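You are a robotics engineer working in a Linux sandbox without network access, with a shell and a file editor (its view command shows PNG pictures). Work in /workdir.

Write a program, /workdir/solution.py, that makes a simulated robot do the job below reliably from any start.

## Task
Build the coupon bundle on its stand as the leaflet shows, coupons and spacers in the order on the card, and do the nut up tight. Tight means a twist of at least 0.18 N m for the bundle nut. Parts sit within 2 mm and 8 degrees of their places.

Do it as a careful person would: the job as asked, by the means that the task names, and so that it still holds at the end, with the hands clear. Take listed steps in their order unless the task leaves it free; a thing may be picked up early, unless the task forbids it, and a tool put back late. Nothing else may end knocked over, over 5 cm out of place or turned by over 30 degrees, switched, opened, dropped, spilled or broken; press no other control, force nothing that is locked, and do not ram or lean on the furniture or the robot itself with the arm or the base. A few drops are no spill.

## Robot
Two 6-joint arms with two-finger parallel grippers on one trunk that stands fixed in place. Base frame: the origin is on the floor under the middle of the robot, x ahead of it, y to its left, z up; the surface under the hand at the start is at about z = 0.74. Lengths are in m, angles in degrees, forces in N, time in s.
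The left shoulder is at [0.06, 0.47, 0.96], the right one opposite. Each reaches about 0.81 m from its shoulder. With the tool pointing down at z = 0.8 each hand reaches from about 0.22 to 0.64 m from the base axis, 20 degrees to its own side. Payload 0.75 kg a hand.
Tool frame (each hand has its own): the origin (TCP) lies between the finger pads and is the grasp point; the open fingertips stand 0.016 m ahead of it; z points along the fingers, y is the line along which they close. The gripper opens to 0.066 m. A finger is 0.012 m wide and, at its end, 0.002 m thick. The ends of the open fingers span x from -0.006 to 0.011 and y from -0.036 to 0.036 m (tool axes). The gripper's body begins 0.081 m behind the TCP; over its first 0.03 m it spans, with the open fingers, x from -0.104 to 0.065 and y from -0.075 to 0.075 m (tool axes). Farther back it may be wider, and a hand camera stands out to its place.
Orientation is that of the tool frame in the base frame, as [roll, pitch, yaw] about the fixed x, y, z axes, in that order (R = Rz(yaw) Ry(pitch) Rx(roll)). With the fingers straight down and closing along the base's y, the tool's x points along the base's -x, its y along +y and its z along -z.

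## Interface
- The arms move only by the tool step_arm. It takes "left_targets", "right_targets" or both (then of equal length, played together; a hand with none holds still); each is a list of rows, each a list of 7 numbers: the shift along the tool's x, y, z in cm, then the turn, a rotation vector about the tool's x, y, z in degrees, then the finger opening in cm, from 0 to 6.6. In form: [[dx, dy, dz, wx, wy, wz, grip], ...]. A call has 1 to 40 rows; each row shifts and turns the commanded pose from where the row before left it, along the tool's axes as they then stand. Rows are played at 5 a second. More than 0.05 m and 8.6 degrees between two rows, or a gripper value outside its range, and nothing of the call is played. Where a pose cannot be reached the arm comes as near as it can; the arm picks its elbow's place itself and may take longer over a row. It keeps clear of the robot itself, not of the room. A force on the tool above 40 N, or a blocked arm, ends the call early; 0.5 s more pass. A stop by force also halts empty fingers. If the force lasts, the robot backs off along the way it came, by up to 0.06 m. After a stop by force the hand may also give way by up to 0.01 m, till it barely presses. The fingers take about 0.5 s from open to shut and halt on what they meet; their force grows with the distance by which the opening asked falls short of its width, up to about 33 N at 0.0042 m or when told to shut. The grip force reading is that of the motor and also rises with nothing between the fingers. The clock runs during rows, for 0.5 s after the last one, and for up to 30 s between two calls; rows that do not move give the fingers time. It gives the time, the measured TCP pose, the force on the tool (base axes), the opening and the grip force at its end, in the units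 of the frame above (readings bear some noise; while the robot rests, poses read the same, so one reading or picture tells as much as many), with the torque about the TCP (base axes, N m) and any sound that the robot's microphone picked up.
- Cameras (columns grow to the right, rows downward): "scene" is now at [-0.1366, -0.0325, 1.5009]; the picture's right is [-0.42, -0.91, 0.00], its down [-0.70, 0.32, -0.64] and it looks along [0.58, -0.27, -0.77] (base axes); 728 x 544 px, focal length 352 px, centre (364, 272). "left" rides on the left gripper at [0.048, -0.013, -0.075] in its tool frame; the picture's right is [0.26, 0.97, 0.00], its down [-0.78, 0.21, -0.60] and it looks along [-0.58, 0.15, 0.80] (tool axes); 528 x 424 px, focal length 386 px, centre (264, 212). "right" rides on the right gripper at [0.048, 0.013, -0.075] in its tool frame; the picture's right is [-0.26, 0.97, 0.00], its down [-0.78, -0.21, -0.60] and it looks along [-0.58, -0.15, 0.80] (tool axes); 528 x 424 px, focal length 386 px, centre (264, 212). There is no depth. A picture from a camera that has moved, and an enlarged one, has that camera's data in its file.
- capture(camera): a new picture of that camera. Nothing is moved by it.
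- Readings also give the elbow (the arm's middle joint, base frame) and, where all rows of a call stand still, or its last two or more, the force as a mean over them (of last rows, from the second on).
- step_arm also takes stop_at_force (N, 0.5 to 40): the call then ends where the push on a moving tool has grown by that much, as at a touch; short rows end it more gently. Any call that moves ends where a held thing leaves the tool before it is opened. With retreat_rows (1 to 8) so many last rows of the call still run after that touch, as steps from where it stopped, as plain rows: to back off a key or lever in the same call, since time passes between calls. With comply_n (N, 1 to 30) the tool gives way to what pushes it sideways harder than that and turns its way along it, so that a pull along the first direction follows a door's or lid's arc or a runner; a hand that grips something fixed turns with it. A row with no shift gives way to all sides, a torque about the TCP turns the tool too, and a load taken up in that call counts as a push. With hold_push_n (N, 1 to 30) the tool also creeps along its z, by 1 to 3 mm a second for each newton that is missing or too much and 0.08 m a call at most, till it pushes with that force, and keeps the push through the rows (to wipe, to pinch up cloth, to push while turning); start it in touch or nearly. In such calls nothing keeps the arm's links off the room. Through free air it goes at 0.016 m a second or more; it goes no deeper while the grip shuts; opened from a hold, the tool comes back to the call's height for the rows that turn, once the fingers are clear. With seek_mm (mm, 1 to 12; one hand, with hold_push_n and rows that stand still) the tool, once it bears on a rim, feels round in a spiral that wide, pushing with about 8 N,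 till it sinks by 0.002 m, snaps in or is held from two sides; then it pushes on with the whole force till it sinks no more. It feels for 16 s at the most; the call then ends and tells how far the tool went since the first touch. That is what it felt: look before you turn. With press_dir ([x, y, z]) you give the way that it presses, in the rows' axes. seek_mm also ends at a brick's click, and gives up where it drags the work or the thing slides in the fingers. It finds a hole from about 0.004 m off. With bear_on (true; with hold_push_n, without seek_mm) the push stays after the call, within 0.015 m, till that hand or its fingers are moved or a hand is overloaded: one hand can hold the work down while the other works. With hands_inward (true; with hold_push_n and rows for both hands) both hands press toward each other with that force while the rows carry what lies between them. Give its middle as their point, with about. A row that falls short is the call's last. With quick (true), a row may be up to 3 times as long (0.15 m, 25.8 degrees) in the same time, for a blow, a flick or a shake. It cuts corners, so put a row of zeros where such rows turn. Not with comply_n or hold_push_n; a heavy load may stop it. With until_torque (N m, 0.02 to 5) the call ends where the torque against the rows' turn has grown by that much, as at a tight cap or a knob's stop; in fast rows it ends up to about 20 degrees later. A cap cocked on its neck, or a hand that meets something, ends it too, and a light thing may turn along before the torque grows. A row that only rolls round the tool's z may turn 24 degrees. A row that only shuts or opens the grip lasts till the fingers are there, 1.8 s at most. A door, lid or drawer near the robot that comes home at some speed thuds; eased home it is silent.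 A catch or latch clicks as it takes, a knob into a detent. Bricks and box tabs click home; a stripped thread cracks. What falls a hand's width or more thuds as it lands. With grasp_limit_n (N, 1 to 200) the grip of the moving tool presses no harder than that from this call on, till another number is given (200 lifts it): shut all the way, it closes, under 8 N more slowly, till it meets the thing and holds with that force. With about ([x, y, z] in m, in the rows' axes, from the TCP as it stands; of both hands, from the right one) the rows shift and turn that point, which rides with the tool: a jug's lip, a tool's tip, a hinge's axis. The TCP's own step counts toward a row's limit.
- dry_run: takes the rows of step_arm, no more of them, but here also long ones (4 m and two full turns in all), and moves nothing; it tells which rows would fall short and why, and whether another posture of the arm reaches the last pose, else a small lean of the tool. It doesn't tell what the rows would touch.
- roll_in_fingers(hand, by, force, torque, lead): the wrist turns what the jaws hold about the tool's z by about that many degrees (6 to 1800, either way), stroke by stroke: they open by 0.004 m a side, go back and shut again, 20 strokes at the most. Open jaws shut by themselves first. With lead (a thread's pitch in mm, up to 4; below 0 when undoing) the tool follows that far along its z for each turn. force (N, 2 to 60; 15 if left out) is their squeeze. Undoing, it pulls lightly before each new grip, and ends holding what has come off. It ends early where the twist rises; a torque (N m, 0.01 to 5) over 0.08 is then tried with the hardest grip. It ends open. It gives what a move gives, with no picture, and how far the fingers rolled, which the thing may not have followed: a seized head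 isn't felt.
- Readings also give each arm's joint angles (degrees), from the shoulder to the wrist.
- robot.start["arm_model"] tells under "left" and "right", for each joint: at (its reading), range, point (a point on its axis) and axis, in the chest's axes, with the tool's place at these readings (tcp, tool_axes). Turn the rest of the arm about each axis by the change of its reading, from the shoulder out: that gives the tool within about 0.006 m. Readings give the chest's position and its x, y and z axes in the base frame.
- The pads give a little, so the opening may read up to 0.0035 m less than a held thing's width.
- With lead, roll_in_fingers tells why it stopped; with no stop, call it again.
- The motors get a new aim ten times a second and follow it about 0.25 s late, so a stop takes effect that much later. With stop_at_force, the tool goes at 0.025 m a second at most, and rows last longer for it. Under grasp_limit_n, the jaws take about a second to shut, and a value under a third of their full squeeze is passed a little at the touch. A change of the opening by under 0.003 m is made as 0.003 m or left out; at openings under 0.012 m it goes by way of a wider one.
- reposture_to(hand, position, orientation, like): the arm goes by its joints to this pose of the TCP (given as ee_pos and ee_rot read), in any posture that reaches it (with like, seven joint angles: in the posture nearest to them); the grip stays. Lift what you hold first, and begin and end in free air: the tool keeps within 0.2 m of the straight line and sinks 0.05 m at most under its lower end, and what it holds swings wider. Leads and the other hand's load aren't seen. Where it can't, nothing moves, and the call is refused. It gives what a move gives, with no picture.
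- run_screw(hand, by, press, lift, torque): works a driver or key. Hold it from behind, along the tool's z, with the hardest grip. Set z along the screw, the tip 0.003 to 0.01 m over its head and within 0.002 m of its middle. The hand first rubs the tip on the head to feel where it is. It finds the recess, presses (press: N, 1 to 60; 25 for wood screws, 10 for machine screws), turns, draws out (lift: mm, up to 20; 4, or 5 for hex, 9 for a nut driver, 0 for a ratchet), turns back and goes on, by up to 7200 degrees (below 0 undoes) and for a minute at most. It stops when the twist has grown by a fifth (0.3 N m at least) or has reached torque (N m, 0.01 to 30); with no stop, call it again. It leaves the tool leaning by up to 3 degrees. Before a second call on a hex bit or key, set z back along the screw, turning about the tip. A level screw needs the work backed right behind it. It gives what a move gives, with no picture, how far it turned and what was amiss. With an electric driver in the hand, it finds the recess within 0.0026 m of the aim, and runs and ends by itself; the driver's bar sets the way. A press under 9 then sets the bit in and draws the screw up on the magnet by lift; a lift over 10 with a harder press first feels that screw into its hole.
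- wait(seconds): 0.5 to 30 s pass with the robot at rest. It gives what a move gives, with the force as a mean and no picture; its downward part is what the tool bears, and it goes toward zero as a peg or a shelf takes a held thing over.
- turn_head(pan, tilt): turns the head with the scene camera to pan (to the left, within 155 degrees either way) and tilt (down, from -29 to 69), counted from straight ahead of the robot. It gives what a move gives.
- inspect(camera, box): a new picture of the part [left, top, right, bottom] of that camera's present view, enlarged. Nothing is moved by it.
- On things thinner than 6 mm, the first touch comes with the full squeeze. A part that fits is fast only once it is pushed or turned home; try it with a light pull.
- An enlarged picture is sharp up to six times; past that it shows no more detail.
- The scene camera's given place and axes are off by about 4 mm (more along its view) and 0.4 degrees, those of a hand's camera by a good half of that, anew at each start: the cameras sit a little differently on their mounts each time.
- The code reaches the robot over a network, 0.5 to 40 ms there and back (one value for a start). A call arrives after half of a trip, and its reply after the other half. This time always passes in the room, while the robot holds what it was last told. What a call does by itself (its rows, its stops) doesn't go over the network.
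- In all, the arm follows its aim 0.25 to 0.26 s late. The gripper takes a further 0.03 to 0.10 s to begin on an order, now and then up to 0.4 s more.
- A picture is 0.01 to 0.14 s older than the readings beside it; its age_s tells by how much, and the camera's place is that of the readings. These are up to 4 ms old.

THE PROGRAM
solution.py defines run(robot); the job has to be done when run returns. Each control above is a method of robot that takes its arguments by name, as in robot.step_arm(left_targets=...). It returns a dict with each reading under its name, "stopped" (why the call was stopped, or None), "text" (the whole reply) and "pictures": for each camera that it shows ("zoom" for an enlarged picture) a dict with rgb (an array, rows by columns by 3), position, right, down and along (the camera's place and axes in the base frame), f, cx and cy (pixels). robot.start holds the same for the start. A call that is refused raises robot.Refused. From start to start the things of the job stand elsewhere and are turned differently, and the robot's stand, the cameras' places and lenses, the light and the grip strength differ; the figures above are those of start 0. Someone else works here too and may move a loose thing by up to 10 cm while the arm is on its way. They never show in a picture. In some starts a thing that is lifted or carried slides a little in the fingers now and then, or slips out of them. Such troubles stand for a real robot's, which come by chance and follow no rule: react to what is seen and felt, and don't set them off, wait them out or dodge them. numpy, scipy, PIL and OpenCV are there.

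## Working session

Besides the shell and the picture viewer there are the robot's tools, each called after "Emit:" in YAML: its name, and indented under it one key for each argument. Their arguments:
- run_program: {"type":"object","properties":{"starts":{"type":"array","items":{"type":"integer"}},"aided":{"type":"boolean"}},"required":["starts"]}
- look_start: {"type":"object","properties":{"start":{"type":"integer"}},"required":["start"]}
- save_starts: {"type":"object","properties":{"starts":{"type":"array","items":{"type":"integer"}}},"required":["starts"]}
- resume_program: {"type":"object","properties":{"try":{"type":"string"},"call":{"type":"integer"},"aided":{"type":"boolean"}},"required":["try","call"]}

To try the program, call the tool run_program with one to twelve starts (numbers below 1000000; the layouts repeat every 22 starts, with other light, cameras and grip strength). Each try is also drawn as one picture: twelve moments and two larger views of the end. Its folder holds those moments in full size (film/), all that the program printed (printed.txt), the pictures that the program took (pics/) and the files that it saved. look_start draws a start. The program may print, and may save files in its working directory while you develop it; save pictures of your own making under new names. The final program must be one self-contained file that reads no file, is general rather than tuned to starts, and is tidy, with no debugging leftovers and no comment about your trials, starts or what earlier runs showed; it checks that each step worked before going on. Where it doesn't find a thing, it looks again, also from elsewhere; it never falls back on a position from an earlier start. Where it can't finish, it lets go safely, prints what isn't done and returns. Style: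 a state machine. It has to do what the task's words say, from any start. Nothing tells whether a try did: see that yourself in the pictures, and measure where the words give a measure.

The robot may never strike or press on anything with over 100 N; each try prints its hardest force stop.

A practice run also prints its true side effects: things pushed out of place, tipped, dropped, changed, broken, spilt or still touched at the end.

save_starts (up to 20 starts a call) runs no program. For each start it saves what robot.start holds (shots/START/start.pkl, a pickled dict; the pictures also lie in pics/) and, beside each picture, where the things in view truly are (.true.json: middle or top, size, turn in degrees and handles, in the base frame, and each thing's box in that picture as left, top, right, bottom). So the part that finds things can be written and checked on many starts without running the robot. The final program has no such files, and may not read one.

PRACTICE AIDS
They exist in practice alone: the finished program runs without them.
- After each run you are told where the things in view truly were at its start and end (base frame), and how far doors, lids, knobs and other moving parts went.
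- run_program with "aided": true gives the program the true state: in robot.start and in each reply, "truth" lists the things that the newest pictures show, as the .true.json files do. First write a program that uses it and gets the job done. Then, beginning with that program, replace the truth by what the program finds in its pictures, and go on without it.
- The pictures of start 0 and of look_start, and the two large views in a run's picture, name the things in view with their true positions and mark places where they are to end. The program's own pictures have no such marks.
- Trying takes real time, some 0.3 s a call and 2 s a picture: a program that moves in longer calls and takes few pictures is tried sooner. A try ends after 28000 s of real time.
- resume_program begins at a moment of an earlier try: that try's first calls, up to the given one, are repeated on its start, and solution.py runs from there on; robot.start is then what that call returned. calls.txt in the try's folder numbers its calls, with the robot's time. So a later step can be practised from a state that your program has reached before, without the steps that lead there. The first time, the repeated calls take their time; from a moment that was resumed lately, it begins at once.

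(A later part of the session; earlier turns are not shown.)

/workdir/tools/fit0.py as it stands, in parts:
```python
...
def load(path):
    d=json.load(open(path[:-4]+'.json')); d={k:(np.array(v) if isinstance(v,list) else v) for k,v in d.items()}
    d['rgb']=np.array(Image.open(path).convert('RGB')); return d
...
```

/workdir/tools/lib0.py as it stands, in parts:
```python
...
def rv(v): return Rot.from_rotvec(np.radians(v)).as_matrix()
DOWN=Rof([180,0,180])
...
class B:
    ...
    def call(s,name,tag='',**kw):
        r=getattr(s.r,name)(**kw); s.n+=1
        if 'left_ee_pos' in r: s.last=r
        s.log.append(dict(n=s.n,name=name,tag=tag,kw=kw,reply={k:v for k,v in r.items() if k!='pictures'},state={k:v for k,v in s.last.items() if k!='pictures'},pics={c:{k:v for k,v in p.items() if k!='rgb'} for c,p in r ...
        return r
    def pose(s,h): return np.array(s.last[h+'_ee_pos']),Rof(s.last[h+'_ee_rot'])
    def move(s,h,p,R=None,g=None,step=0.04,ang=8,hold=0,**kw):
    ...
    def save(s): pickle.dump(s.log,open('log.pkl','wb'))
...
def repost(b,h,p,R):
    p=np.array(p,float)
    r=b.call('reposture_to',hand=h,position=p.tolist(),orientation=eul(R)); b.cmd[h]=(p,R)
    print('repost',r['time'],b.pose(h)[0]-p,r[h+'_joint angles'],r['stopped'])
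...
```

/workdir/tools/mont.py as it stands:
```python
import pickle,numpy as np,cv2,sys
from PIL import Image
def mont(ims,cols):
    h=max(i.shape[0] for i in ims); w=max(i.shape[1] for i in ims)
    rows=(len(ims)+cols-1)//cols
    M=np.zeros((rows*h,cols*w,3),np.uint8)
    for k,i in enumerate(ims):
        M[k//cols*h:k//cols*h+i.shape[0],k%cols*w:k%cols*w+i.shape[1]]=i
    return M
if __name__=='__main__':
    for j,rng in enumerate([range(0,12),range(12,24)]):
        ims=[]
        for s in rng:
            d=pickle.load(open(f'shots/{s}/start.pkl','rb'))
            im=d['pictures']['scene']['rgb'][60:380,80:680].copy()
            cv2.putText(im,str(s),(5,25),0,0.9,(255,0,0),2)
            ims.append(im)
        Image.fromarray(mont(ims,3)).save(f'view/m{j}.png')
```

```bash
cd /workdir; cat tools/fit0.py; cat tools/cal_stand.py; cat tools/layouts.py; cat tools/m.py
```

```text
import numpy as np,cv2,json
from PIL import Image
from scipy.spatial.transform import Rotation as Rot
from scipy.optimize import least_squares
np.set_printoptions(suppress=True,linewidth=200,precision=4)
def load(path):
    d=json.load(open(path[:-4]+'.json')); d={k:(np.array(v) if isinstance(v,list) else v) for k,v in d.items()}
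    d['rgb']=np.array(Image.open(path).convert('RGB')); return d
class View:
    def __init__(s,pic):
        s.rgb=pic['rgb']; s.f=pic['f']; s.c=np.array([pic['cx'],pic['cy']])-0.5
        U,_,V=np.linalg.svd(np.array([pic['right'],pic['down'],pic['along']]).T); s.R=U@V; s.p=np.array(pic['position'])
        s.L=cv2.GaussianBlur(np.log(s.rgb.astype(np.float32)+12),(0,0),0.7)
    def px(s,P):
        d=(P-s.p)@s.R; return s.c+s.f*d[...,:2]/d[...,2:]
def seg(a,b,n):
    a=np.array(a,float);b=np.array(b,float); t=(np.arange(n)+0.5)[:,None]/n
    return a+t*(b-a),np.tile((b-a)/np.linalg.norm(b-a),(n,1))
def circ(x,y,z,r,n):
    a=(np.arange(n)+0.5)*2*np.pi/n
    return np.c_[x+r*np.cos(a),y+r*np.sin(a),np.full(n,z)],np.c_[-np.sin(a),np.cos(a),0*a]
def flanks(x,y,r,z0,z1,eye,n):
    d=eye[:2]-[x,y]; a=np.arctan2(d[1],d[0]); w=np.arccos(min(1,r/np.linalg.norm(d)))
    return [seg([x+r*np.cos(a+k*w),y+r*np.sin(a+k*w),z0],[x+r*np.cos(a+k*w),y+r*np.sin(a+k*w),z1],n) for k in(-1,1)]
def behind_cyl(P,eye,x,y,r,z0,z1):
    d=eye-P; o=P[:,:2]-[x,y]; a=(d[:,:2]**2).sum(1)+1e-12; b=(o*d[:,:2]).sum(1); c=(o**2).sum(1)-r*r
    disc=b*b-a*c; s=np.sqrt(np.maximum(disc,0)); ta,tb=(z0-P[:,2])/d[:,2],(z1-P[:,2])/d[:,2]
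    lo=np.maximum.reduce([(-b-s)/a,np.minimum(ta,tb),0*a]); hi=np.minimum.reduce([(-b+s)/a,np.maximum(ta,tb),0*a+1])
    return (disc>0)&(hi>lo)
def match(v,U,N,r):
    k=np.arange(-r-1,r+1.01,0.5); T=np.c_[-N[:,1],N[:,0]]
    prof=0
    for t in(-2,-1,0,1,2):
        X=(U+t*T)[:,None]+k[None,:,None]*N[:,None]
        prof=prof+cv2.remap(v.L,X[...,0].astype(np.float32),X[...,1].astype(np.float32),cv2.INTER_LINEAR,borderMode=cv2.BORDER_REPLICATE)/5
    g=np.linalg.norm(prof[:,2:]-prof[:,:-2],axis=2); k=k[1:-1]
    pk=(g[:,1:-1]>=g[:,2:])&(g[:,1:-1]>g[:,:-2])
    sc=np.where(pk,g[:,1:-1]/(g[:,1:-1]+0.06),0)*np.exp(-0.5*(k[1:-1]/r)**2)
    i=sc.argmax(1)+1; j=np.arange(len(U)); a,b,c=g[j,i-1],g[j,i],g[j,i+1]
    off=k[i]+0.25*(a-c)/np.minimum(a-2*b+c,-1e-9)
    return off,np.where(sc.max(1)>0,b*b/(b*b+0.04**2),0)
def observe(v,R,t,P,T,ok,r):
    W=P@R.T+t; U=v.px(W); D=v.px(W+1e-4*T@R.T)-U; N=np.c_[-D[:,1],D[:,0]]; N/=np.linalg.norm(N,axis=1)[:,None]+1e-12
    H,Wd=v.L.shape[:2]; ok=ok&(U>3).all(1)&(U[:,0]<Wd-4)&(U[:,1]<H-4)
    off,w=match(v,np.clip(U,-50,900),N,r)
    return U+off[:,None]*N,N,w*ok
def draw(v,U,w,scale=1):
    im=cv2.resize(v.rgb,None,fx=scale,fy=scale,interpolation=cv2.INTER_CUBIC).copy()
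    for u,k in zip(U,w):
        if k>0: cv2.circle(im,tuple(np.round(((u+0.5)*scale-0.5)*16).astype(int)),14,(0,255,0) if k>0.5 else (255,0,0),-1,cv2.LINE_AA,4)
    return im
def bundle(views,poses,model,g,free,radii=(10,6,4,3,2,1.5),group=None):
    """poses[group[i]] is (R,t) of the thing for view i."""
    group=group or list(range(len(views))); poses=list(poses); g=dict(g)
    for n,r in enumerate(radii):
        obs=[]
        for v,k in zip(views,group):
            R,t=poses[k]; eye=R.T@(v.p-t); P,T,ok=model(g,eye); obs.append((eye,)+observe(v,R,t,P,T,ok,r))
        fr=free if n>0 else []
        def res(x):
            gg=dict(g); 
            for i,k in enumerate(fr): gg[k]=g[k]+x[6*len(poses)+i]*1e-3
            o=[]
            for v,k,(eye,X,N,w) in zip(views,group,obs):
                R,t=poses[k]; R=Rot.from_rotvec(x[6*k:6*k+3]*0.01).as_matrix()@R; t=t+x[6*k+3:6*k+6]*1e-3
                P=model(gg,eye,False)[0]; o.append((((v.px(P@R.T+t)-X)*N).sum(1)*w)[w>0])
            return np.concatenate(o+[x*0.02])
        s=least_squares(res,np.zeros(6*len(poses)+len(fr)),loss='cauchy',f_scale=max(0.4,r/4),max_nfev=12); x=s.x
        poses=[(Rot.from_rotvec(x[6*k:6*k+3]*0.01).as_matrix()@R,t+x[6*k+3:6*k+6]*1e-3) for k,(R,t) in enumerate(poses)]
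        for i,k in enumerate(fr): g[k]+=x[6*len(poses)+i]*1e-3
        print(r,'med',np.median(np.abs(s.fun)).round(3),{k:round(g[k]*1000,2) for k in fr})
    ims=[]
    for v,k,o in zip(views,group,obs):
        R,t=poses[k]; ims.append(draw(v,v.px(model(g,R.T@(v.p-t))[0]@R.T+t),o[3]))
    return poses,g,ims
def pnp(v,P,U,R,t):
    def res(x): return (v.px(np.array(P)@(Rot.from_rotvec(x[:3]).as_matrix()@R).T+t+x[3:])-U).ravel()
    x=least_squares(res,np.zeros(6)).x; return Rot.from_rotvec(x[:3]).as_matrix()@R,t+x[3:]
def rz(a): return Rot.from_euler('z',a,degrees=True).as_matrix()
import sys; sys.path.insert(0,'/workdir/tools')
from fit0 import *; from mont import mont
D='/workdir/runs/010_start5/pics/'
g=dict(a=0.042,b=0.028,h=0.016,rx=0.020,ry=0.0155,rr=0.00225,rz=0.110,rt=0.1125,rf=0.0007,sr=0.0035,sz=0.100,tr=0.003,tz=0.115,tf=0.002,top=0.116,sy=0.0,sx=0.0)
def model(g,eye,vis=True):
    a,b,h=g['a'],g['b'],g['h']; C=[(-a,-b),(a,-b),(a,b),(-a,b)]
    E=[seg([*C[i],h],[*C[(i+1)%4],h],30) for i in range(4)]
    for s in(-1,1):
        x,y=s*g['rx'],g['ry']
        E+=flanks(x,y,g['rr'],h+0.003,g['rz'],eye,30)+[circ(x,y,g['rz'],g['rr'],12),circ(x,y,g['rt'],g['rf'],8),circ(x,y,h,g['rr'],8)]
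    x,y=g['sx'],g['sy']
    E+=flanks(x,y,g['sr'],h+0.003,g['sz'],eye,30)+flanks(x,y,g['tr'],g['sz']+0.002,g['tz'],eye,10)
    E+=[circ(x,y,g['top'],g['tf'],16),circ(x,y,g['tz'],g['tr'],16),circ(x,y,g['sz'],g['sr'],16),circ(x,y,h,g['sr'],12)]
    P=np.vstack([e[0] for e in E]);T=np.vstack([e[1] for e in E])
    if not vis: return P,T,None
    e=0.00015
    hid=behind_cyl(P,eye,x,y,g['sr']-e,h-0.001,g['sz']-e)|behind_cyl(P,eye,x,y,g['tr']-e,0.05,g['tz']-e)|behind_cyl(P,eye,x,y,g['tf']-e,0.05,g['top']-e)
    for s in(-1,1): hid|=behind_cyl(P,eye,s*g['rx'],g['ry'],g['rr']-e,h-0.001,g['rz']-e)
    return P,T,~hid
# hand-picked corners: (-,-),(+,-),(+,+),(-,+), stud tip, rod -, rod +
pts={'008':[(721-528,17),(692-528,252),(836-528,279),(899-528,59),(768-528,353),(858-528,254),(817-528,385)],
'012':[(1417-1056,47),(1173-1056,124),(1241-1056,259),(1456-1056,203),(1288-1056,363),(1395-1056,352),(1244-1056,384)],
'018':[(941-528,529-424),(663-528,463-424),(652-528,627-424),(894-528,675-424),(752-528,800-424),(835-528,820-424),(662-528,791-424)],
'022':[(1502-1056,540-424),(1169-1056,470-424),(1137-1056,690-424),(1456-1056,744-424),(1332-1056,694-424),(1432-1056,788-424),(1187-1056,747-424)],
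'028':[(573-528,1163-848),(957-528,1223-848),(1005-528,980-848),(615-528,900-848),(836-528,1167-848),(693-528,997-848),(996-528,1053-848)],
'033':[(1224-1056,868-848),(1172-1056,1169-848),(1372-1056,1198-848),(1428-1056,913-848),(1318-1056,1127-848),(1430-1056,1007-848),(1379-1056,1230-848)]}
def key(g): return np.array([[-g['a'],-g['b'],g['h']],[g['a'],-g['b'],g['h']],[g['a'],g['b'],g['h']],[-g['a'],g['b'],g['h']],[g['sx'],g['sy'],g['top']],[-g['rx'],g['ry'],g['rt']],[g['rx'],g['ry'],g['rt']]])
views=[View(load(D+k+'_zoom.png')) for k in pts]; U=[np.array(u,float) for u in pts.values()]
poses=[pnp(v,key(g),u,rz(3),np.array([0.33,0.11,0.74])) for v,u in zip(views,U)]
fr=['h','rx','ry','rt','sy','sx']
def res(x):
    gg=dict(g); gg.update({k:g[k]+x[36+i] for i,k in enumerate(fr)})
    return np.concatenate([(v.px(key(gg)@(Rot.from_rotvec(x[6*k:6*k+3]).as_matrix()@R).T+t+x[6*k+3:6*k+6])-u).ravel() for k,(v,u,(R,t)) in enumerate(zip(views,U,poses))])
s=least_squares(res,np.zeros(42)); x=s.x; print(np.abs(s.fun).mean())
g.update({k:g[k]+x[36+i] for i,k in enumerate(fr)}); g['rz']=g['rt']-0.002; print(g)
poses=[(Rot.from_rotvec(x[6*k:6*k+3]).as_matrix()@R,t+x[6*k+3:6*k+6]) for k,(R,t) in enumerate(poses)]
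views+=[View(load(D+k+'_zoom.png')) for k in('007','017','027')]
poses,g,ims=bundle(views,poses,model,g,[k for k in g if k not in('a','top')],radii=(5,8,6,4,3,2,1.5,1.5),group=[0,1,2,3,4,5,0,2,4])
for R,t in poses: print(np.degrees(Rot.from_matrix(R).as_rotvec()),R@[0,0,0.116]+t)
Image.fromarray(mont(ims,3)).save('/workdir/view/a.png')
import json,numpy as np
def layout(s):
    things={}
    for ss in (s,s+22):
      for c in ['scene','left','right']:
        try: d=json.load(open(f'/workdir/shots/{ss}/pics/000_{c}.true.json'))
        except: continue
        for t in d['things']:
            things[(t['name'],tuple(t['centre']))]=t
    return list(things.values())
if __name__=='__main__':
  for s in range(22):
    T=layout(s)
    def dd(t): 
        p=np.array(t['centre'][:2]); return np.hypot(*(p-[0.06,0.47])),np.hypot(*(p-[0.06,-0.47]))
    st=[t for t in T if t['name']=='coupon stand'][0]
    cp=[min(dd(t)) for t in T if t['name'].endswith('coupon') or t['name']=='end plate']
    cl=[dd(t)[0] for t in T if t['name'].endswith('coupon') or t['name']=='end plate']
    sp=[min(dd(t)) for t in T if t['name'].endswith('spacer')]
    nut=[np.round(dd(t),2) for t in T if t['name'].endswith('nut')]
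    print(s,'stand L/R',np.round(dd(st),3),'yaw',st['yaw'],'coupon max',round(max(cp),3),'L',round(max(cl),3),'spacers',np.round(sorted(sp)[::-1],2),nut)
import sys,numpy as np
from PIL import Image
sys.path.insert(0,'/workdir/tools')
from mont import mont
out,cols=sys.argv[1],int(sys.argv[2])
ims=[np.array(Image.open(f).convert('RGB')) for f in sys.argv[3:]]
Image.fromarray(mont(ims,cols)).save(out)
```

View /workdir/start0/pics/000_scene.png

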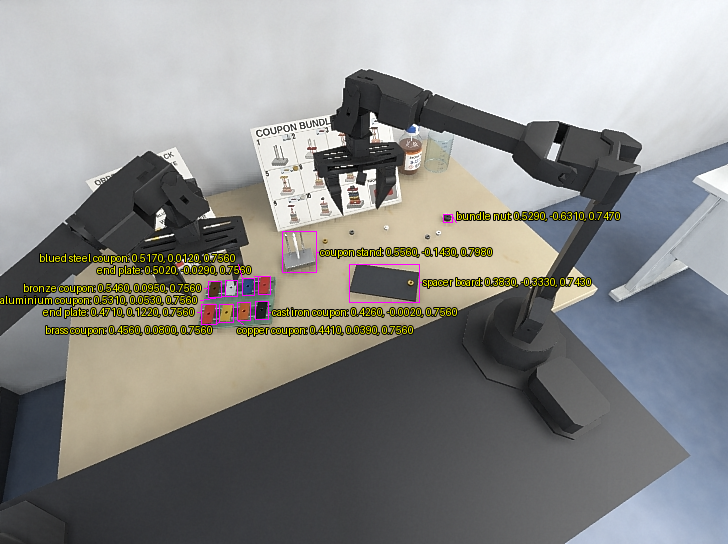

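```bash
cd /workdir; python3 tools/layouts.py; ls runs/*/pics | head -150; python3 -c "
import json
d=json.load(open('shots/5/pics/000_scene.true.json'))
print({k:v for k,v in d.items() if k!='things'})
for t in d['things']: print(t)
"
```

```text
0 stand L/R [0.789 0.594] yaw -96.0 coupon max 0.647 L 0.667 spacers [0.59 0.56 0.51 0.51 0.29] [array([1.2, 0.5])]
1 stand L/R [0.783 0.643] yaw -104.0 coupon max 0.627 L 0.627 spacers [0.65 0.6  0.57 0.56 0.56 0.46 0.41] [array([0.7 , 0.55])]
2 stand L/R [0.771 0.402] yaw 69.0 coupon max 0.654 L 0.71 spacers [0.67 0.6  0.52 0.46 0.46 0.38 0.32] []
3 stand L/R [0.552 0.664] yaw -33.0 coupon max 0.595 L 0.595 spacers [0.68 0.55 0.53 0.52] [array([0.91, 0.61])]
4 stand L/R [0.67  0.728] yaw 44.0 coupon max 0.613 L 0.613 spacers [0.65 0.57 0.56 0.53 0.53 0.49] [array([0.87, 0.31])]
5 stand L/R [0.45 0.64] yaw 3.0 coupon max 0.523 L 0.523 spacers [0.71 0.56 0.56 0.48 0.42] [array([0.9 , 0.62])]
6 stand L/R [0.807 0.546] yaw 1.0 coupon max 0.622 L 0.646 spacers [0.55 0.55 0.5  0.47 0.26] [array([0.96, 0.36])]
7 stand L/R [0.438 0.659] yaw -30.0 coupon max 0.601 L 0.601 spacers [0.68 0.66 0.53 0.51 0.45 0.44] [array([0.78, 0.41])]
8 stand L/R [0.66  0.627] yaw 73.0 coupon max 0.527 L 0.527 spacers [0.67 0.59 0.58 0.55 0.36] [array([0.98, 0.4 ])]
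9 stand L/R [0.773 0.622] yaw -64.0 coupon max 0.615 L 0.615 spacers [0.56 0.53 0.52 0.52 0.52 0.39 0.33] []
10 stand L/R [0.656 0.573] yaw -43.0 coupon max 0.636 L 0.636 spacers [0.7  0.65 0.54 0.4 ] [array([1.01, 0.5 ])]
11 stand L/R [0.742 0.38 ] yaw 133.0 coupon max 0.464 L 0.464 spacers [0.69 0.65 0.62 0.6  0.54 0.54 0.52] []
12 stand L/R [0.783 0.631] yaw 135.0 coupon max 0.636 L 0.636 spacers [0.71 0.62 0.56 0.55 0.54 0.31 0.31] []
13 stand L/R [0.591 0.551] yaw -53.0 coupon max 0.457 L 0.457 spacers [0.68 0.65 0.53 0.44 0.41 0.38] [array([0.91, 0.35])]
14 stand L/R [0.662 0.676] yaw 99.0 coupon max 0.547 L 0.547 spacers [0.72 0.65 0.63 0.59 0.57 0.56 0.51] []
15 stand L/R [0.64 0.71] yaw -43.0 coupon max 0.438 L 0.438 spacers [0.64 0.59 0.55 0.52 0.4 ] [array([0.85, 0.29])]
16 stand L/R [0.653 0.506] yaw -92.0 coupon max 0.612 L 0.612 spacers [0.7  0.63 0.62 0.58 0.54 0.48 0.32] []
17 stand L/R [0.733 0.677] yaw -140.0 coupon max 0.577 L 0.577 spacers [0.7  0.64 0.6  0.56 0.55 0.54 0.48] []
18 stand L/R [0.829 0.564] yaw -47.0 coupon max 0.646 L 0.676 spacers [0.66 0.63 0.58 0.45 0.39 0.33] [array([0.73, 0.43])]
19 stand L/R [0.686 0.714] yaw -73.0 coupon max 0.629 L 0.629 spacers [0.7  0.64 0.58 0.57 0.47 0.4 ] [array([0.64, 0.65])]
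20 stand L/R [0.751 0.489] yaw -163.0 coupon max 0.631 L 0.656 spacers [0.66 0.63 0.59 0.57 0.54 0.37] [array([1.23, 0.57])]
21 stand L/R [0.627 0.633] yaw 96.0 coupon max 0.556 L 0.556 spacers [0.66 0.57 0.53 0.53 0.48 0.4 ] [array([0.7 , 0.72])]
runs/002_start1/pics:
000_left.json
000_left.png
000_right.json
000_right.png
000_scene.json
000_scene.png

runs/004_start0/pics:
000_left.json
000_left.png
000_right.json
000_right.png
000_scene.json
000_scene.png
005_scene.json
005_scene.png
006_zoom.json
006_zoom.png
007_zoom.json
007_zoom.png
008_zoom.json
008_zoom.png
009_zoom.json
009_zoom.png
010_zoom.json
010_zoom.png
011_zoom.json
011_zoom.png
012_zoom.json
012_zoom.png
013_zoom.json
013_zoom.png
014_zoom.json
014_zoom.png
015_zoom.json
015_zoom.png

runs/005_start5/pics:
000_left.json
000_left.png
000_right.json
000_right.png
000_scene.json
000_scene.png
003_left.json
003_left.png
005_left.json
005_left.png
008_left.json
008_left.png
010_left.json
010_left.png
012_left.json
012_left.png
013_zoom.json
013_zoom.png
017_left.json
017_left.png
046_left.json
046_left.png
049_left.json
049_left.png
051_left.json
051_left.png
053_left.json
053_left.png
058_left.json
058_left.png
061_left.json
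061_left.png

runs/006_start5/pics:
000_left.json
000_left.png
000_right.json
000_right.png
000_scene.json
000_scene.png

runs/007_start5/pics:
000_left.json
000_left.png
000_right.json
000_right.png
000_scene.json
000_scene.png

runs/008_start0/pics:
000_left.json
000_left.png
000_right.json
000_right.png
000_scene.json
000_scene.png

runs/008_start1/pics:
000_left.json
000_left.png
000_right.json
000_right.png
000_scene.json
000_scene.png

runs/008_start5/pics:
000_left.json
000_left.png
000_right.json
000_right.png
000_scene.json
000_scene.png

runs/009_start5/pics:
000_left.json
000_left.png
000_right.json
000_right.png
000_scene.json
000_scene.png
006_left.json
006_left.png
009_left.json
009_left.png
013_left.json
013_left.png
016_left.json
016_left.png
020_left.json
020_left.png
024_left.json
024_left.png
028_left.json
028_left.png
032_left.json
032_left.png
034_left.json
034_left.png
038_scene.json
038_scene.png
040_zoom.json
040_zoom.png
043_zoom.json
043_zoom.png

runs/010_start5/pics:
000_left.json
000_left.png
000_right.json
000_right.png
000_scene.json
{'time_s': 0.0}
{'name': 'coupon stand', 'centre': [0.33, 0.11, 0.798], 'size': [0.084, 0.056, 0.116], 'yaw': 3.0, 'tilt': 0, 'foot_top_z': [0.74, 0.856], 'box': [334, 343, 361, 391]}
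{'name': 'end plate', 'centre': [0.525, 0.231, 0.756], 'size': [0.058, 0.025, 0.004], 'yaw': 5.0, 'tilt': 0, 'foot_top_z': [0.754, 0.758], 'box': [312, 300, 323, 316]}
{'name': 'copper coupon', 'centre': [0.441, 0.266, 0.756], 'size': [0.051, 0.025, 0.003], 'yaw': 6.0, 'tilt': 0, 'foot_top_z': [0.754, 0.757], 'box': [292, 322, 304, 337]}
{'name': 'brass spacer', 'centre': [0.493, 0.112, 0.744], 'size': [0.015, 0.015, 0.008], 'yaw': 68.0, 'tilt': 0, 'foot_top_z': [0.74, 0.748]}
{'name': 'bronze coupon', 'centre': [0.511, 0.362, 0.756], 'size': [0.051, 0.025, 0.003], 'yaw': 8.0, 'tilt': 0, 'foot_top_z': [0.754, 0.757], 'box': [267, 300, 278, 314]}
{'name': 'brass coupon', 'centre': [0.436, 0.31, 0.756], 'size': [0.051, 0.025, 0.003], 'yaw': 5.0, 'tilt': 0, 'foot_top_z': [0.754, 0.757], 'box': [276, 322, 289, 337]}
{'name': 'plastic spacer', 'centre': [0.556, -0.22, 0.744], 'size': [0.015, 0.015, 0.008], 'yaw': 20.0, 'tilt': 0, 'foot_top_z': [0.74, 0.748]}
{'name': 'blued steel coupon', 'centre': [0.52, 0.275, 0.756], 'size': [0.051, 0.025, 0.003], 'yaw': 7.0, 'tilt': 0, 'foot_top_z': [0.754, 0.757], 'box': [297, 301, 308, 315]}
{'name': 'steel spacer', 'centre': [0.523, -0.335, 0.744], 'size': [0.015, 0.015, 0.008], 'yaw': -32.0, 'tilt': 0, 'foot_top_z': [0.74, 0.748]}
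{'name': 'cast iron coupon', 'centre': [0.445, 0.223, 0.756], 'size': [0.051, 0.025, 0.003], 'yaw': 4.0, 'tilt': 0, 'foot_top_z': [0.754, 0.757], 'box': [308, 322, 320, 338]}
{'name': 'steel spacer', 'centre': [0.435, -0.285, 0.744], 'size': [0.015, 0.015, 0.008], 'yaw': -52.0, 'tilt': 0, 'foot_top_z': [0.74, 0.748], 'box': [501, 352, 507, 359]}
{'name': 'aluminium coupon', 'centre': [0.516, 0.319, 0.756], 'size': [0.051, 0.025, 0.003], 'yaw': 6.0, 'tilt': 0, 'foot_top_z': [0.754, 0.757], 'box': [282, 301, 293, 315]}
{'name': 'plastic spacer', 'centre': [0.627, -0.04, 0.744], 'size': [0.015, 0.015, 0.008], 'yaw': -176.0, 'tilt': 0, 'foot_top_z': [0.74, 0.748]}
{'name': 'end plate', 'centre': [0.431, 0.354, 0.756], 'size': [0.058, 0.025, 0.004], 'yaw': 7.0, 'tilt': 0, 'foot_top_z': [0.754, 0.758], 'box': [260, 320, 273, 338]}
{'name': 'bundle nut', 'centre': [0.629, -0.233, 0.747], 'size': [0.026, 0.026, 0.014], 'yaw': 170.0, 'tilt': 0, 'foot_top_z': [0.74, 0.754]}
{'name': 'ribbed board', 'centre': [0.478, 0.292, 0.747], 'size': [0.184, 0.152, 0.014], 'yaw': -84.0, 'tilt': 0, 'foot_top_z': [0.74, 0.754], 'box': [255, 301, 328, 344]}
```

```bash
cd /workdir; cat > tools/e6.py <<'EOF'
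def servo(b,h,p,R,n=3,step=0.004):
    p=np.array(p,float)
    for i in range(n):
        q,Q=b.pose(h); c,C=b.cmd[h]
        b.move(h,c+(p-q),R@Q.T@C,step=step,hold=2)
def tr(r,name='coupon stand'):
    print([ (t['centre'],t['yaw'],t['tilt']) for t in r.get('truth',[]) if t['name']==name])
def run(robot):
    b=B(robot); h='left'
    b.move('right',[0.25,-0.4,1.0],DOWN)
    R=rv([0,0,90])@DOWN
    repost(b,h,[0.333,0.116,0.95],R)
    S=np.array([0.3334,0.1166,0.8505])
    b.move(h,S+[0,0,0.06],R,g=2.4,hold=3)
    servo(b,h,S+[0,0,0.04],R,2)
    tr(b.call('capture',camera='left'))
    servo(b,h,S+[0,0,0.004],R,2)
    tr(b.call('capture',camera='left'))
    c,C=b.cmd[h]
    b.move(h,c,C,g=0,hold=4)
    tr(b.call('capture',camera='left'))
    b.move(h,c+[0,0,0.02],C,step=0.004,hold=3)
    tr(b.call('capture',camera='left'))
    b.move(h,c+[0,0,0.04],C,step=0.004,hold=3)
    tr(b.call('capture',camera='left'))
    b.move(h,c+[0,-0.08,0.04],C,step=0.008,hold=3)
    tr(b.call('capture',camera='left'))
    b.move(h,c+[0,-0.08,0.0],C,step=0.004,hold=3)
    tr(b.call('capture',camera='left'))
    b.move(h,c+[0,-0.08,0.0],C,g=2.4,hold=3)
    b.move(h,c+[0,-0.08,0.08],C,step=0.01,hold=3)
    tr(b.call('capture',camera='left'))
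    b.save()
EOF
cat tools/lib0.py tools/e6.py > solution.py
```

```text
(no output)
```

Emit:
run_program:
  starts: [5]
  aided: true

```text
start 5: the program ran to its end; ended at 30 s after 22 calls; force stops 0; side effects: none; picture: runs/011_start5/film.png
truly, at the start (base frame, m): coupon stand middle [0.33, 0.11, 0.798], turned 3.0 degrees; end plate middle [0.525, 0.231, 0.756], turned 5.0 degrees; copper coupon middle [0.441, 0.266, 0.756], turned 6.0 degrees; brass spacer middle [0.493, 0.112, 0.744], turned 68.0 degrees; bronze coupon middle [0.511, 0.362, 0.756], turned 8.0 degrees; brass coupon middle [0.436, 0.31, 0.756], turned 5.0 degrees; plastic spacer middle [0.556, -0.22, 0.744], turned 20.0 degrees; blued steel coupon middle [0.52, 0.275, 0.756], turned 7.0 degrees; steel spacer middle [0.523, -0.335, 0.744], turned -32.0 degrees; cast iron coupon middle [0.445, 0.223, 0.756], turned 4.0 degrees; steel spacer middle [0.435, -0.285, 0.744], turned -52.0 degrees; aluminium coupon middle [0.516, 0.319, 0.756], turned 6.0 degrees; plastic spacer middle [0.627, -0.04, 0.744], turned -176.0 degrees; end plate middle [0.431, 0.354, 0.756], turned 7.0 degrees; bundle nut middle [0.629, -0.233, 0.747], turned 170.0 degrees; ribbed board middle [0.478, 0.292, 0.747], turned -84.0 degrees
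truly, at the end (base frame, m): coupon stand middle [0.332, 0.03, 0.798], turned 5.0 degrees; end plate middle [0.525, 0.231, 0.756], turned 5.0 degrees; copper coupon middle [0.441, 0.266, 0.756], turned 6.0 degrees; bronze coupon middle [0.511, 0.362, 0.756], turned 8.0 degrees; brass coupon middle [0.436, 0.31, 0.756], turned 5.0 degrees; blued steel coupon middle [0.52, 0.275, 0.756], turned 7.0 degrees; steel spacer middle [0.523, -0.335, 0.744], turned -32.0 degrees; cast iron coupon middle [0.445, 0.223, 0.756], turned 4.0 degrees; steel spacer middle [0.435, -0.285, 0.744], turned -52.0 degrees; aluminium coupon middle [0.516, 0.319, 0.756], turned 6.0 degrees; end plate middle [0.431, 0.354, 0.756], turned 7.0 degrees; bundle nut middle [0.629, -0.233, 0.747], turned 170.0 degrees; spacer board middle [0.51, -0.1, 0.743], turned -90.0 degrees; ribbed board middle [0.478, 0.292, 0.747], turned -84.0 degrees
1 right t 2.3 cmd [ 0.25 -0.4   1.  ] err mm [1.3 2.7 1.2] deg [0.4 0.2 0.1] F [1.4, 0.6, 0.6] w 0.0659 0.0 
repost 4.4 [-0.002  0.006 -0.009] [52.1, 19.8, 0.0, 85.9, 0.1, 75.7, 141.8] None
3 left t 5.7 cmd [0.333 0.117 0.91 ] err mm [ 0.8  1.3 -4.2] deg [0.4 0.4 0.1] F [0.5, -0.5, -0.4] w 0.0246 0.1 
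4 left t 7.5 cmd [0.333 0.115 0.895] err mm [ 2.1  1.9 -3.1] deg [0.3 0.4 0.3] F [0.1, 0.1, 0.1] w 0.0246 0.1 
5 left t 8.6 cmd [0.331 0.115 0.894] err mm [ 1.1  2.2 -4.6] deg [0.3 0.4 0.2] F [0.3, -1.2, 0.5] w 0.0246 0.1 
[([0.33, 0.11, 0.798], 3.0, 0)]
7 left t 11.3 cmd [0.332 0.114 0.859] err mm [-0.1  2.  -2.9] deg [0.1 0.2 0. ] F [0.4, 0.3, 0.0] w 0.0246 0.0 
8 left t 12.4 cmd [0.334 0.115 0.857] err mm [-2.5  3.6 -4.9] deg [ 0.6  0.6 -0.2] F [-2.0, 1.2, 1.2] w 0.0246 0.0 
[([0.33, 0.11, 0.798], 3.0, 0)]
10 left t 14.2 cmd [0.334 0.115 0.857] err mm [-2.8  3.9 -5. ] deg [ 0.8  0.7 -0.2] F [-1.0, 0.9, 0.2] w 0.0062 33.3 
[([0.33, 0.11, 0.798], 3.0, 0)]
12 left t 16.5 cmd [0.334 0.115 0.877] err mm [ -7.    9.5 -22.2] deg [ 2.8  2.1 -0.2] F [-1.4, 1.6, -8.0] w 0.0062 32.8 
[([0.325, 0.117, 0.801], 3.0, 1)]
14 left t 18.8 cmd [0.334 0.115 0.897] err mm [ -7.    9.2 -27.4] deg [ 3.3  2.5 -0.2] F [0.7, -0.1, -7.8] w 0.0062 33.1 
[([0.325, 0.117, 0.815], 4.0, 2)]
16 left t 21.9 cmd [0.334 0.035 0.897] err mm [ -3.4   8.6 -17.7] deg [ 2.3  1.4 -0.2] F [-1.7, 2.4, -6.0] w 0.0062 32.8 
[([0.329, 0.035, 0.825], 4.0, 0)]
18 left t 25.3 cmd [0.334 0.035 0.857] err mm [ 0.   3.6 -5. ] deg [ 1.2  0.6 -0.2] F [0.2, 1.6, 8.7] w 0.0062 33.2 
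[([0.332, 0.03, 0.798], 5.0, 0)]
20 left t 27.7 cmd [0.334 0.035 0.857] err mm [-0.5  3.7 -5. ] deg [ 1.2  0.8 -0.1] F [0.0, -0.2, -0.4] w 0.0242 0.0 
21 left t 30.4 cmd [0.334 0.035 0.937] err mm [ -2.4   6.  -22.1] deg [ 2.3  1.5 -0.2] F [-0.4, 0.3, -0.9] w 0.0242 0.1 
[([0.332, 0.03, 0.798], 5.0, 0)]
```

View /workdir/runs/011_start5/film.png

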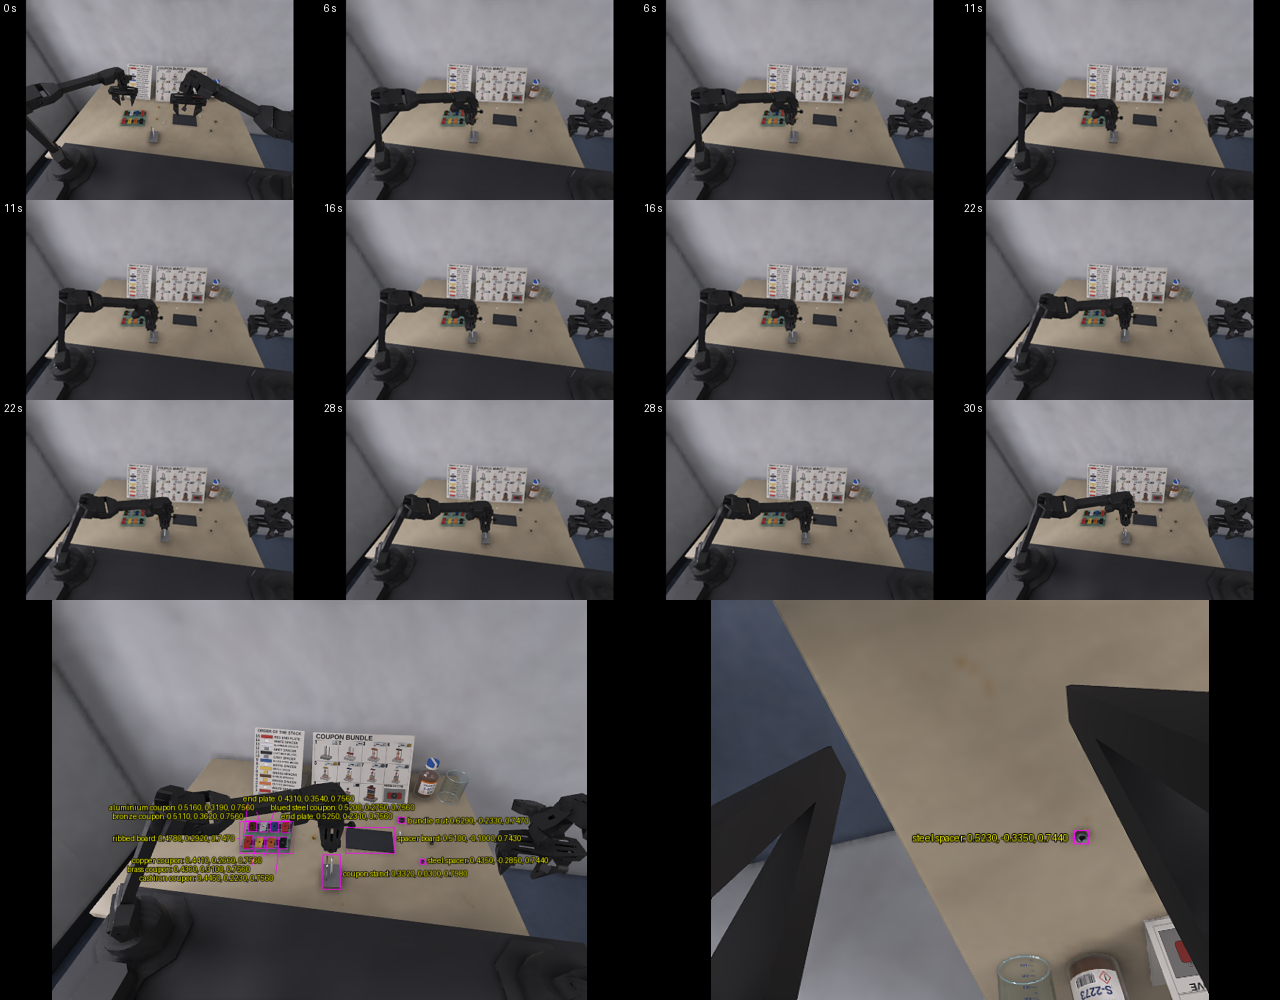

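```bash
cd /workdir; ls runs/011_start5 runs/011_start5/pics runs/011_start5/film; python3 tools/m.py view/a.png 3 runs/011_start5/pics/0{06,09,11,13,15,22}_left.png
```

```text
runs/011_start5:
calls.txt
film
film.png
log.pkl
pics
printed.txt
solution.py

runs/011_start5/film:
00_0s.png
01_6s.png
02_6s.png
03_11s.png
04_11s.png
05_16s.png
06_16s.png
07_22s.png
08_22s.png
09_28s.png
10_28s.png
11_30s.png

runs/011_start5/pics:
000_left.json
000_left.png
000_right.json
000_right.png
000_scene.json
000_scene.png
007_left.json
007_left.png
011_left.json
011_left.png
013_left.json
013_left.png
016_left.json
016_left.png
018_left.json
018_left.png
021_left.json
021_left.png
023_left.json
023_left.png
027_left.json
027_left.pngTraceback (most recent call last):
  File "/workdir/tools/m.py", line 6, in <module>
    ims=[np.array(Image.open(f).convert('RGB')) for f in sys.argv[3:]]
                  ~~~~~~~~~~^^^
    fp = builtins.open(filename, "rb")
FileNotFoundError: [Errno 2] No such file or directory: 'runs/011_start5/pics/006_left.png'
```

View /workdir/view/a.png

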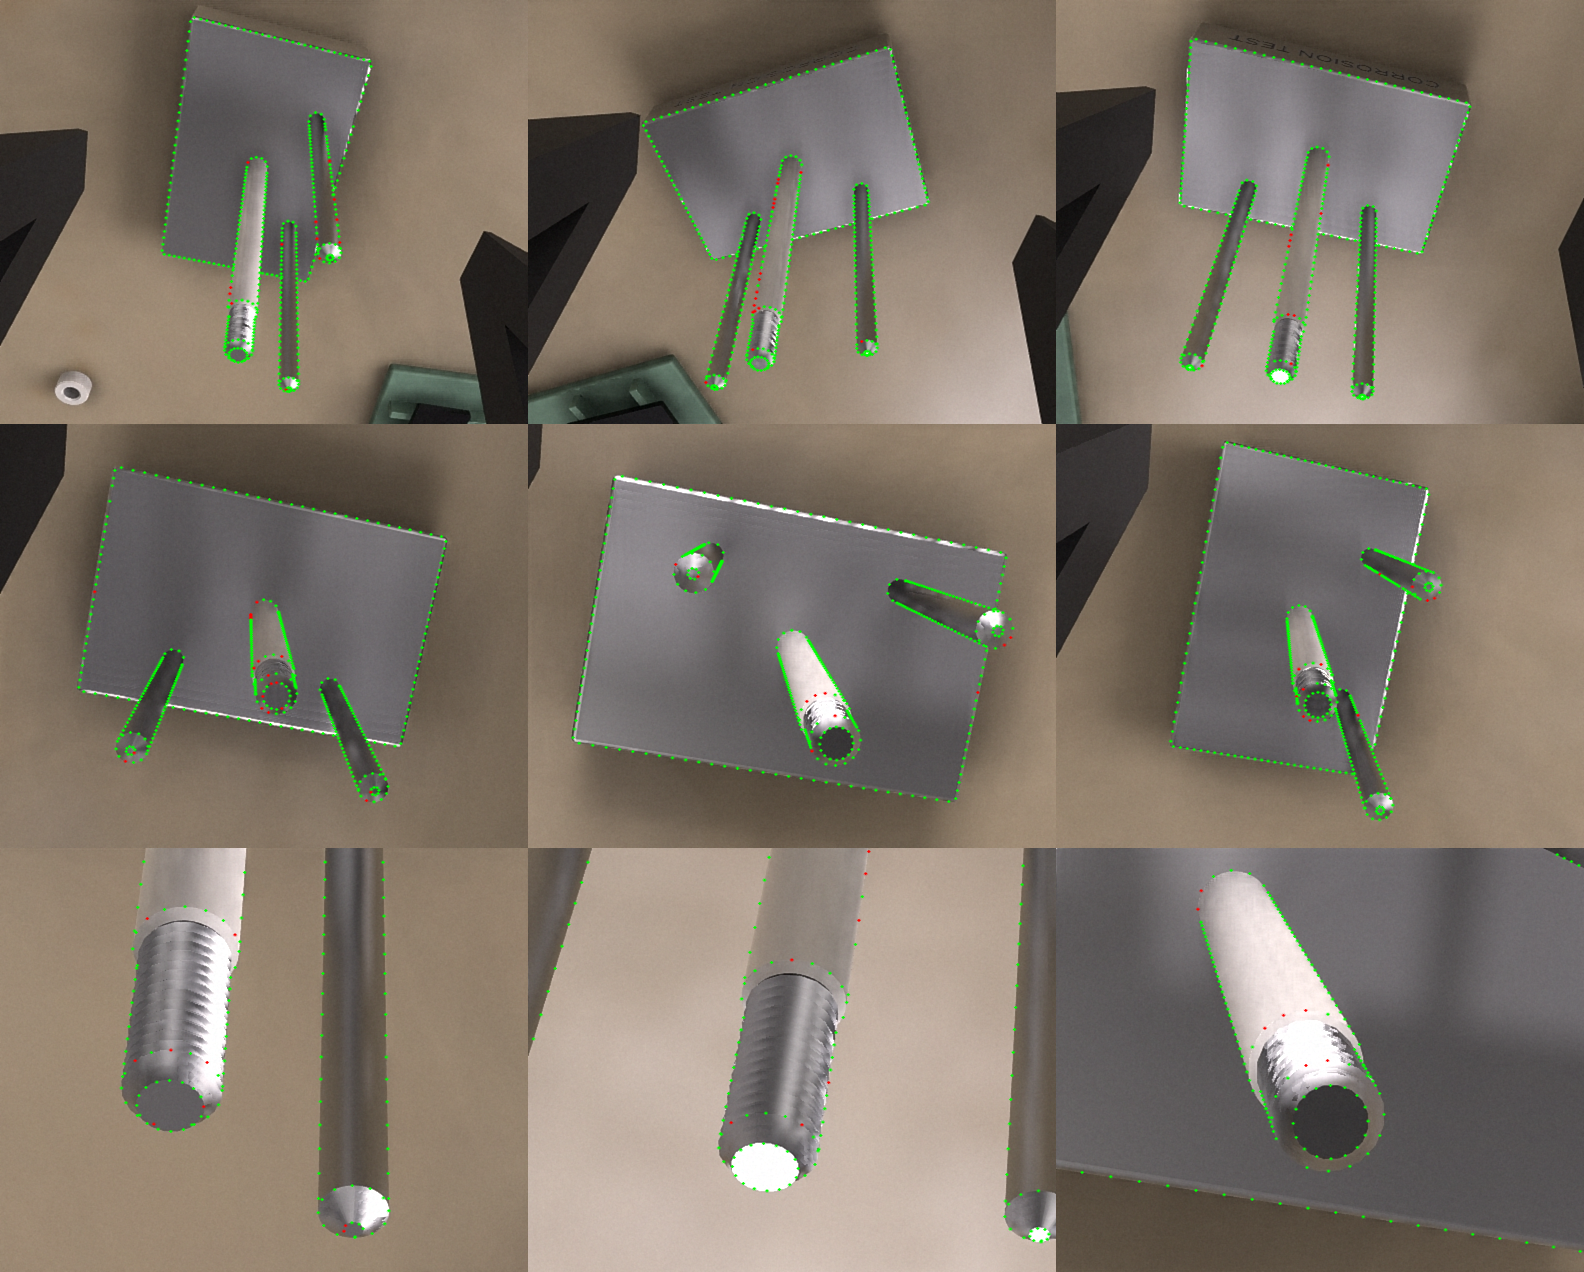

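```bash
cd /workdir; python3 tools/m.py view/a.png 3 runs/011_start5/pics/0{07,11,13,18,21,27}_left.png; cat runs/011_start5/calls.txt | cut -c1-200 | head -30; python3 tools/m.py view/b.png 2 runs/004_start0/pics/00{6,7,8,9}_zoom.png
```

```text
1 2.3 s step_arm
2 4.4 s reposture_to
3 5.7 s step_arm
4 7.5 s step_arm
5 8.6 s step_arm
6 8.6 s capture
7 11.3 s step_arm
8 12.4 s step_arm
9 12.4 s capture
10 14.2 s step_arm
11 14.2 s capture
12 16.5 s step_arm
13 16.5 s capture
14 18.8 s step_arm
15 18.8 s capture
16 21.9 s step_arm
17 22.0 s capture
18 25.3 s step_arm
19 25.3 s capture
20 27.7 s step_arm
21 30.4 s step_arm
22 30.4 s capture
```

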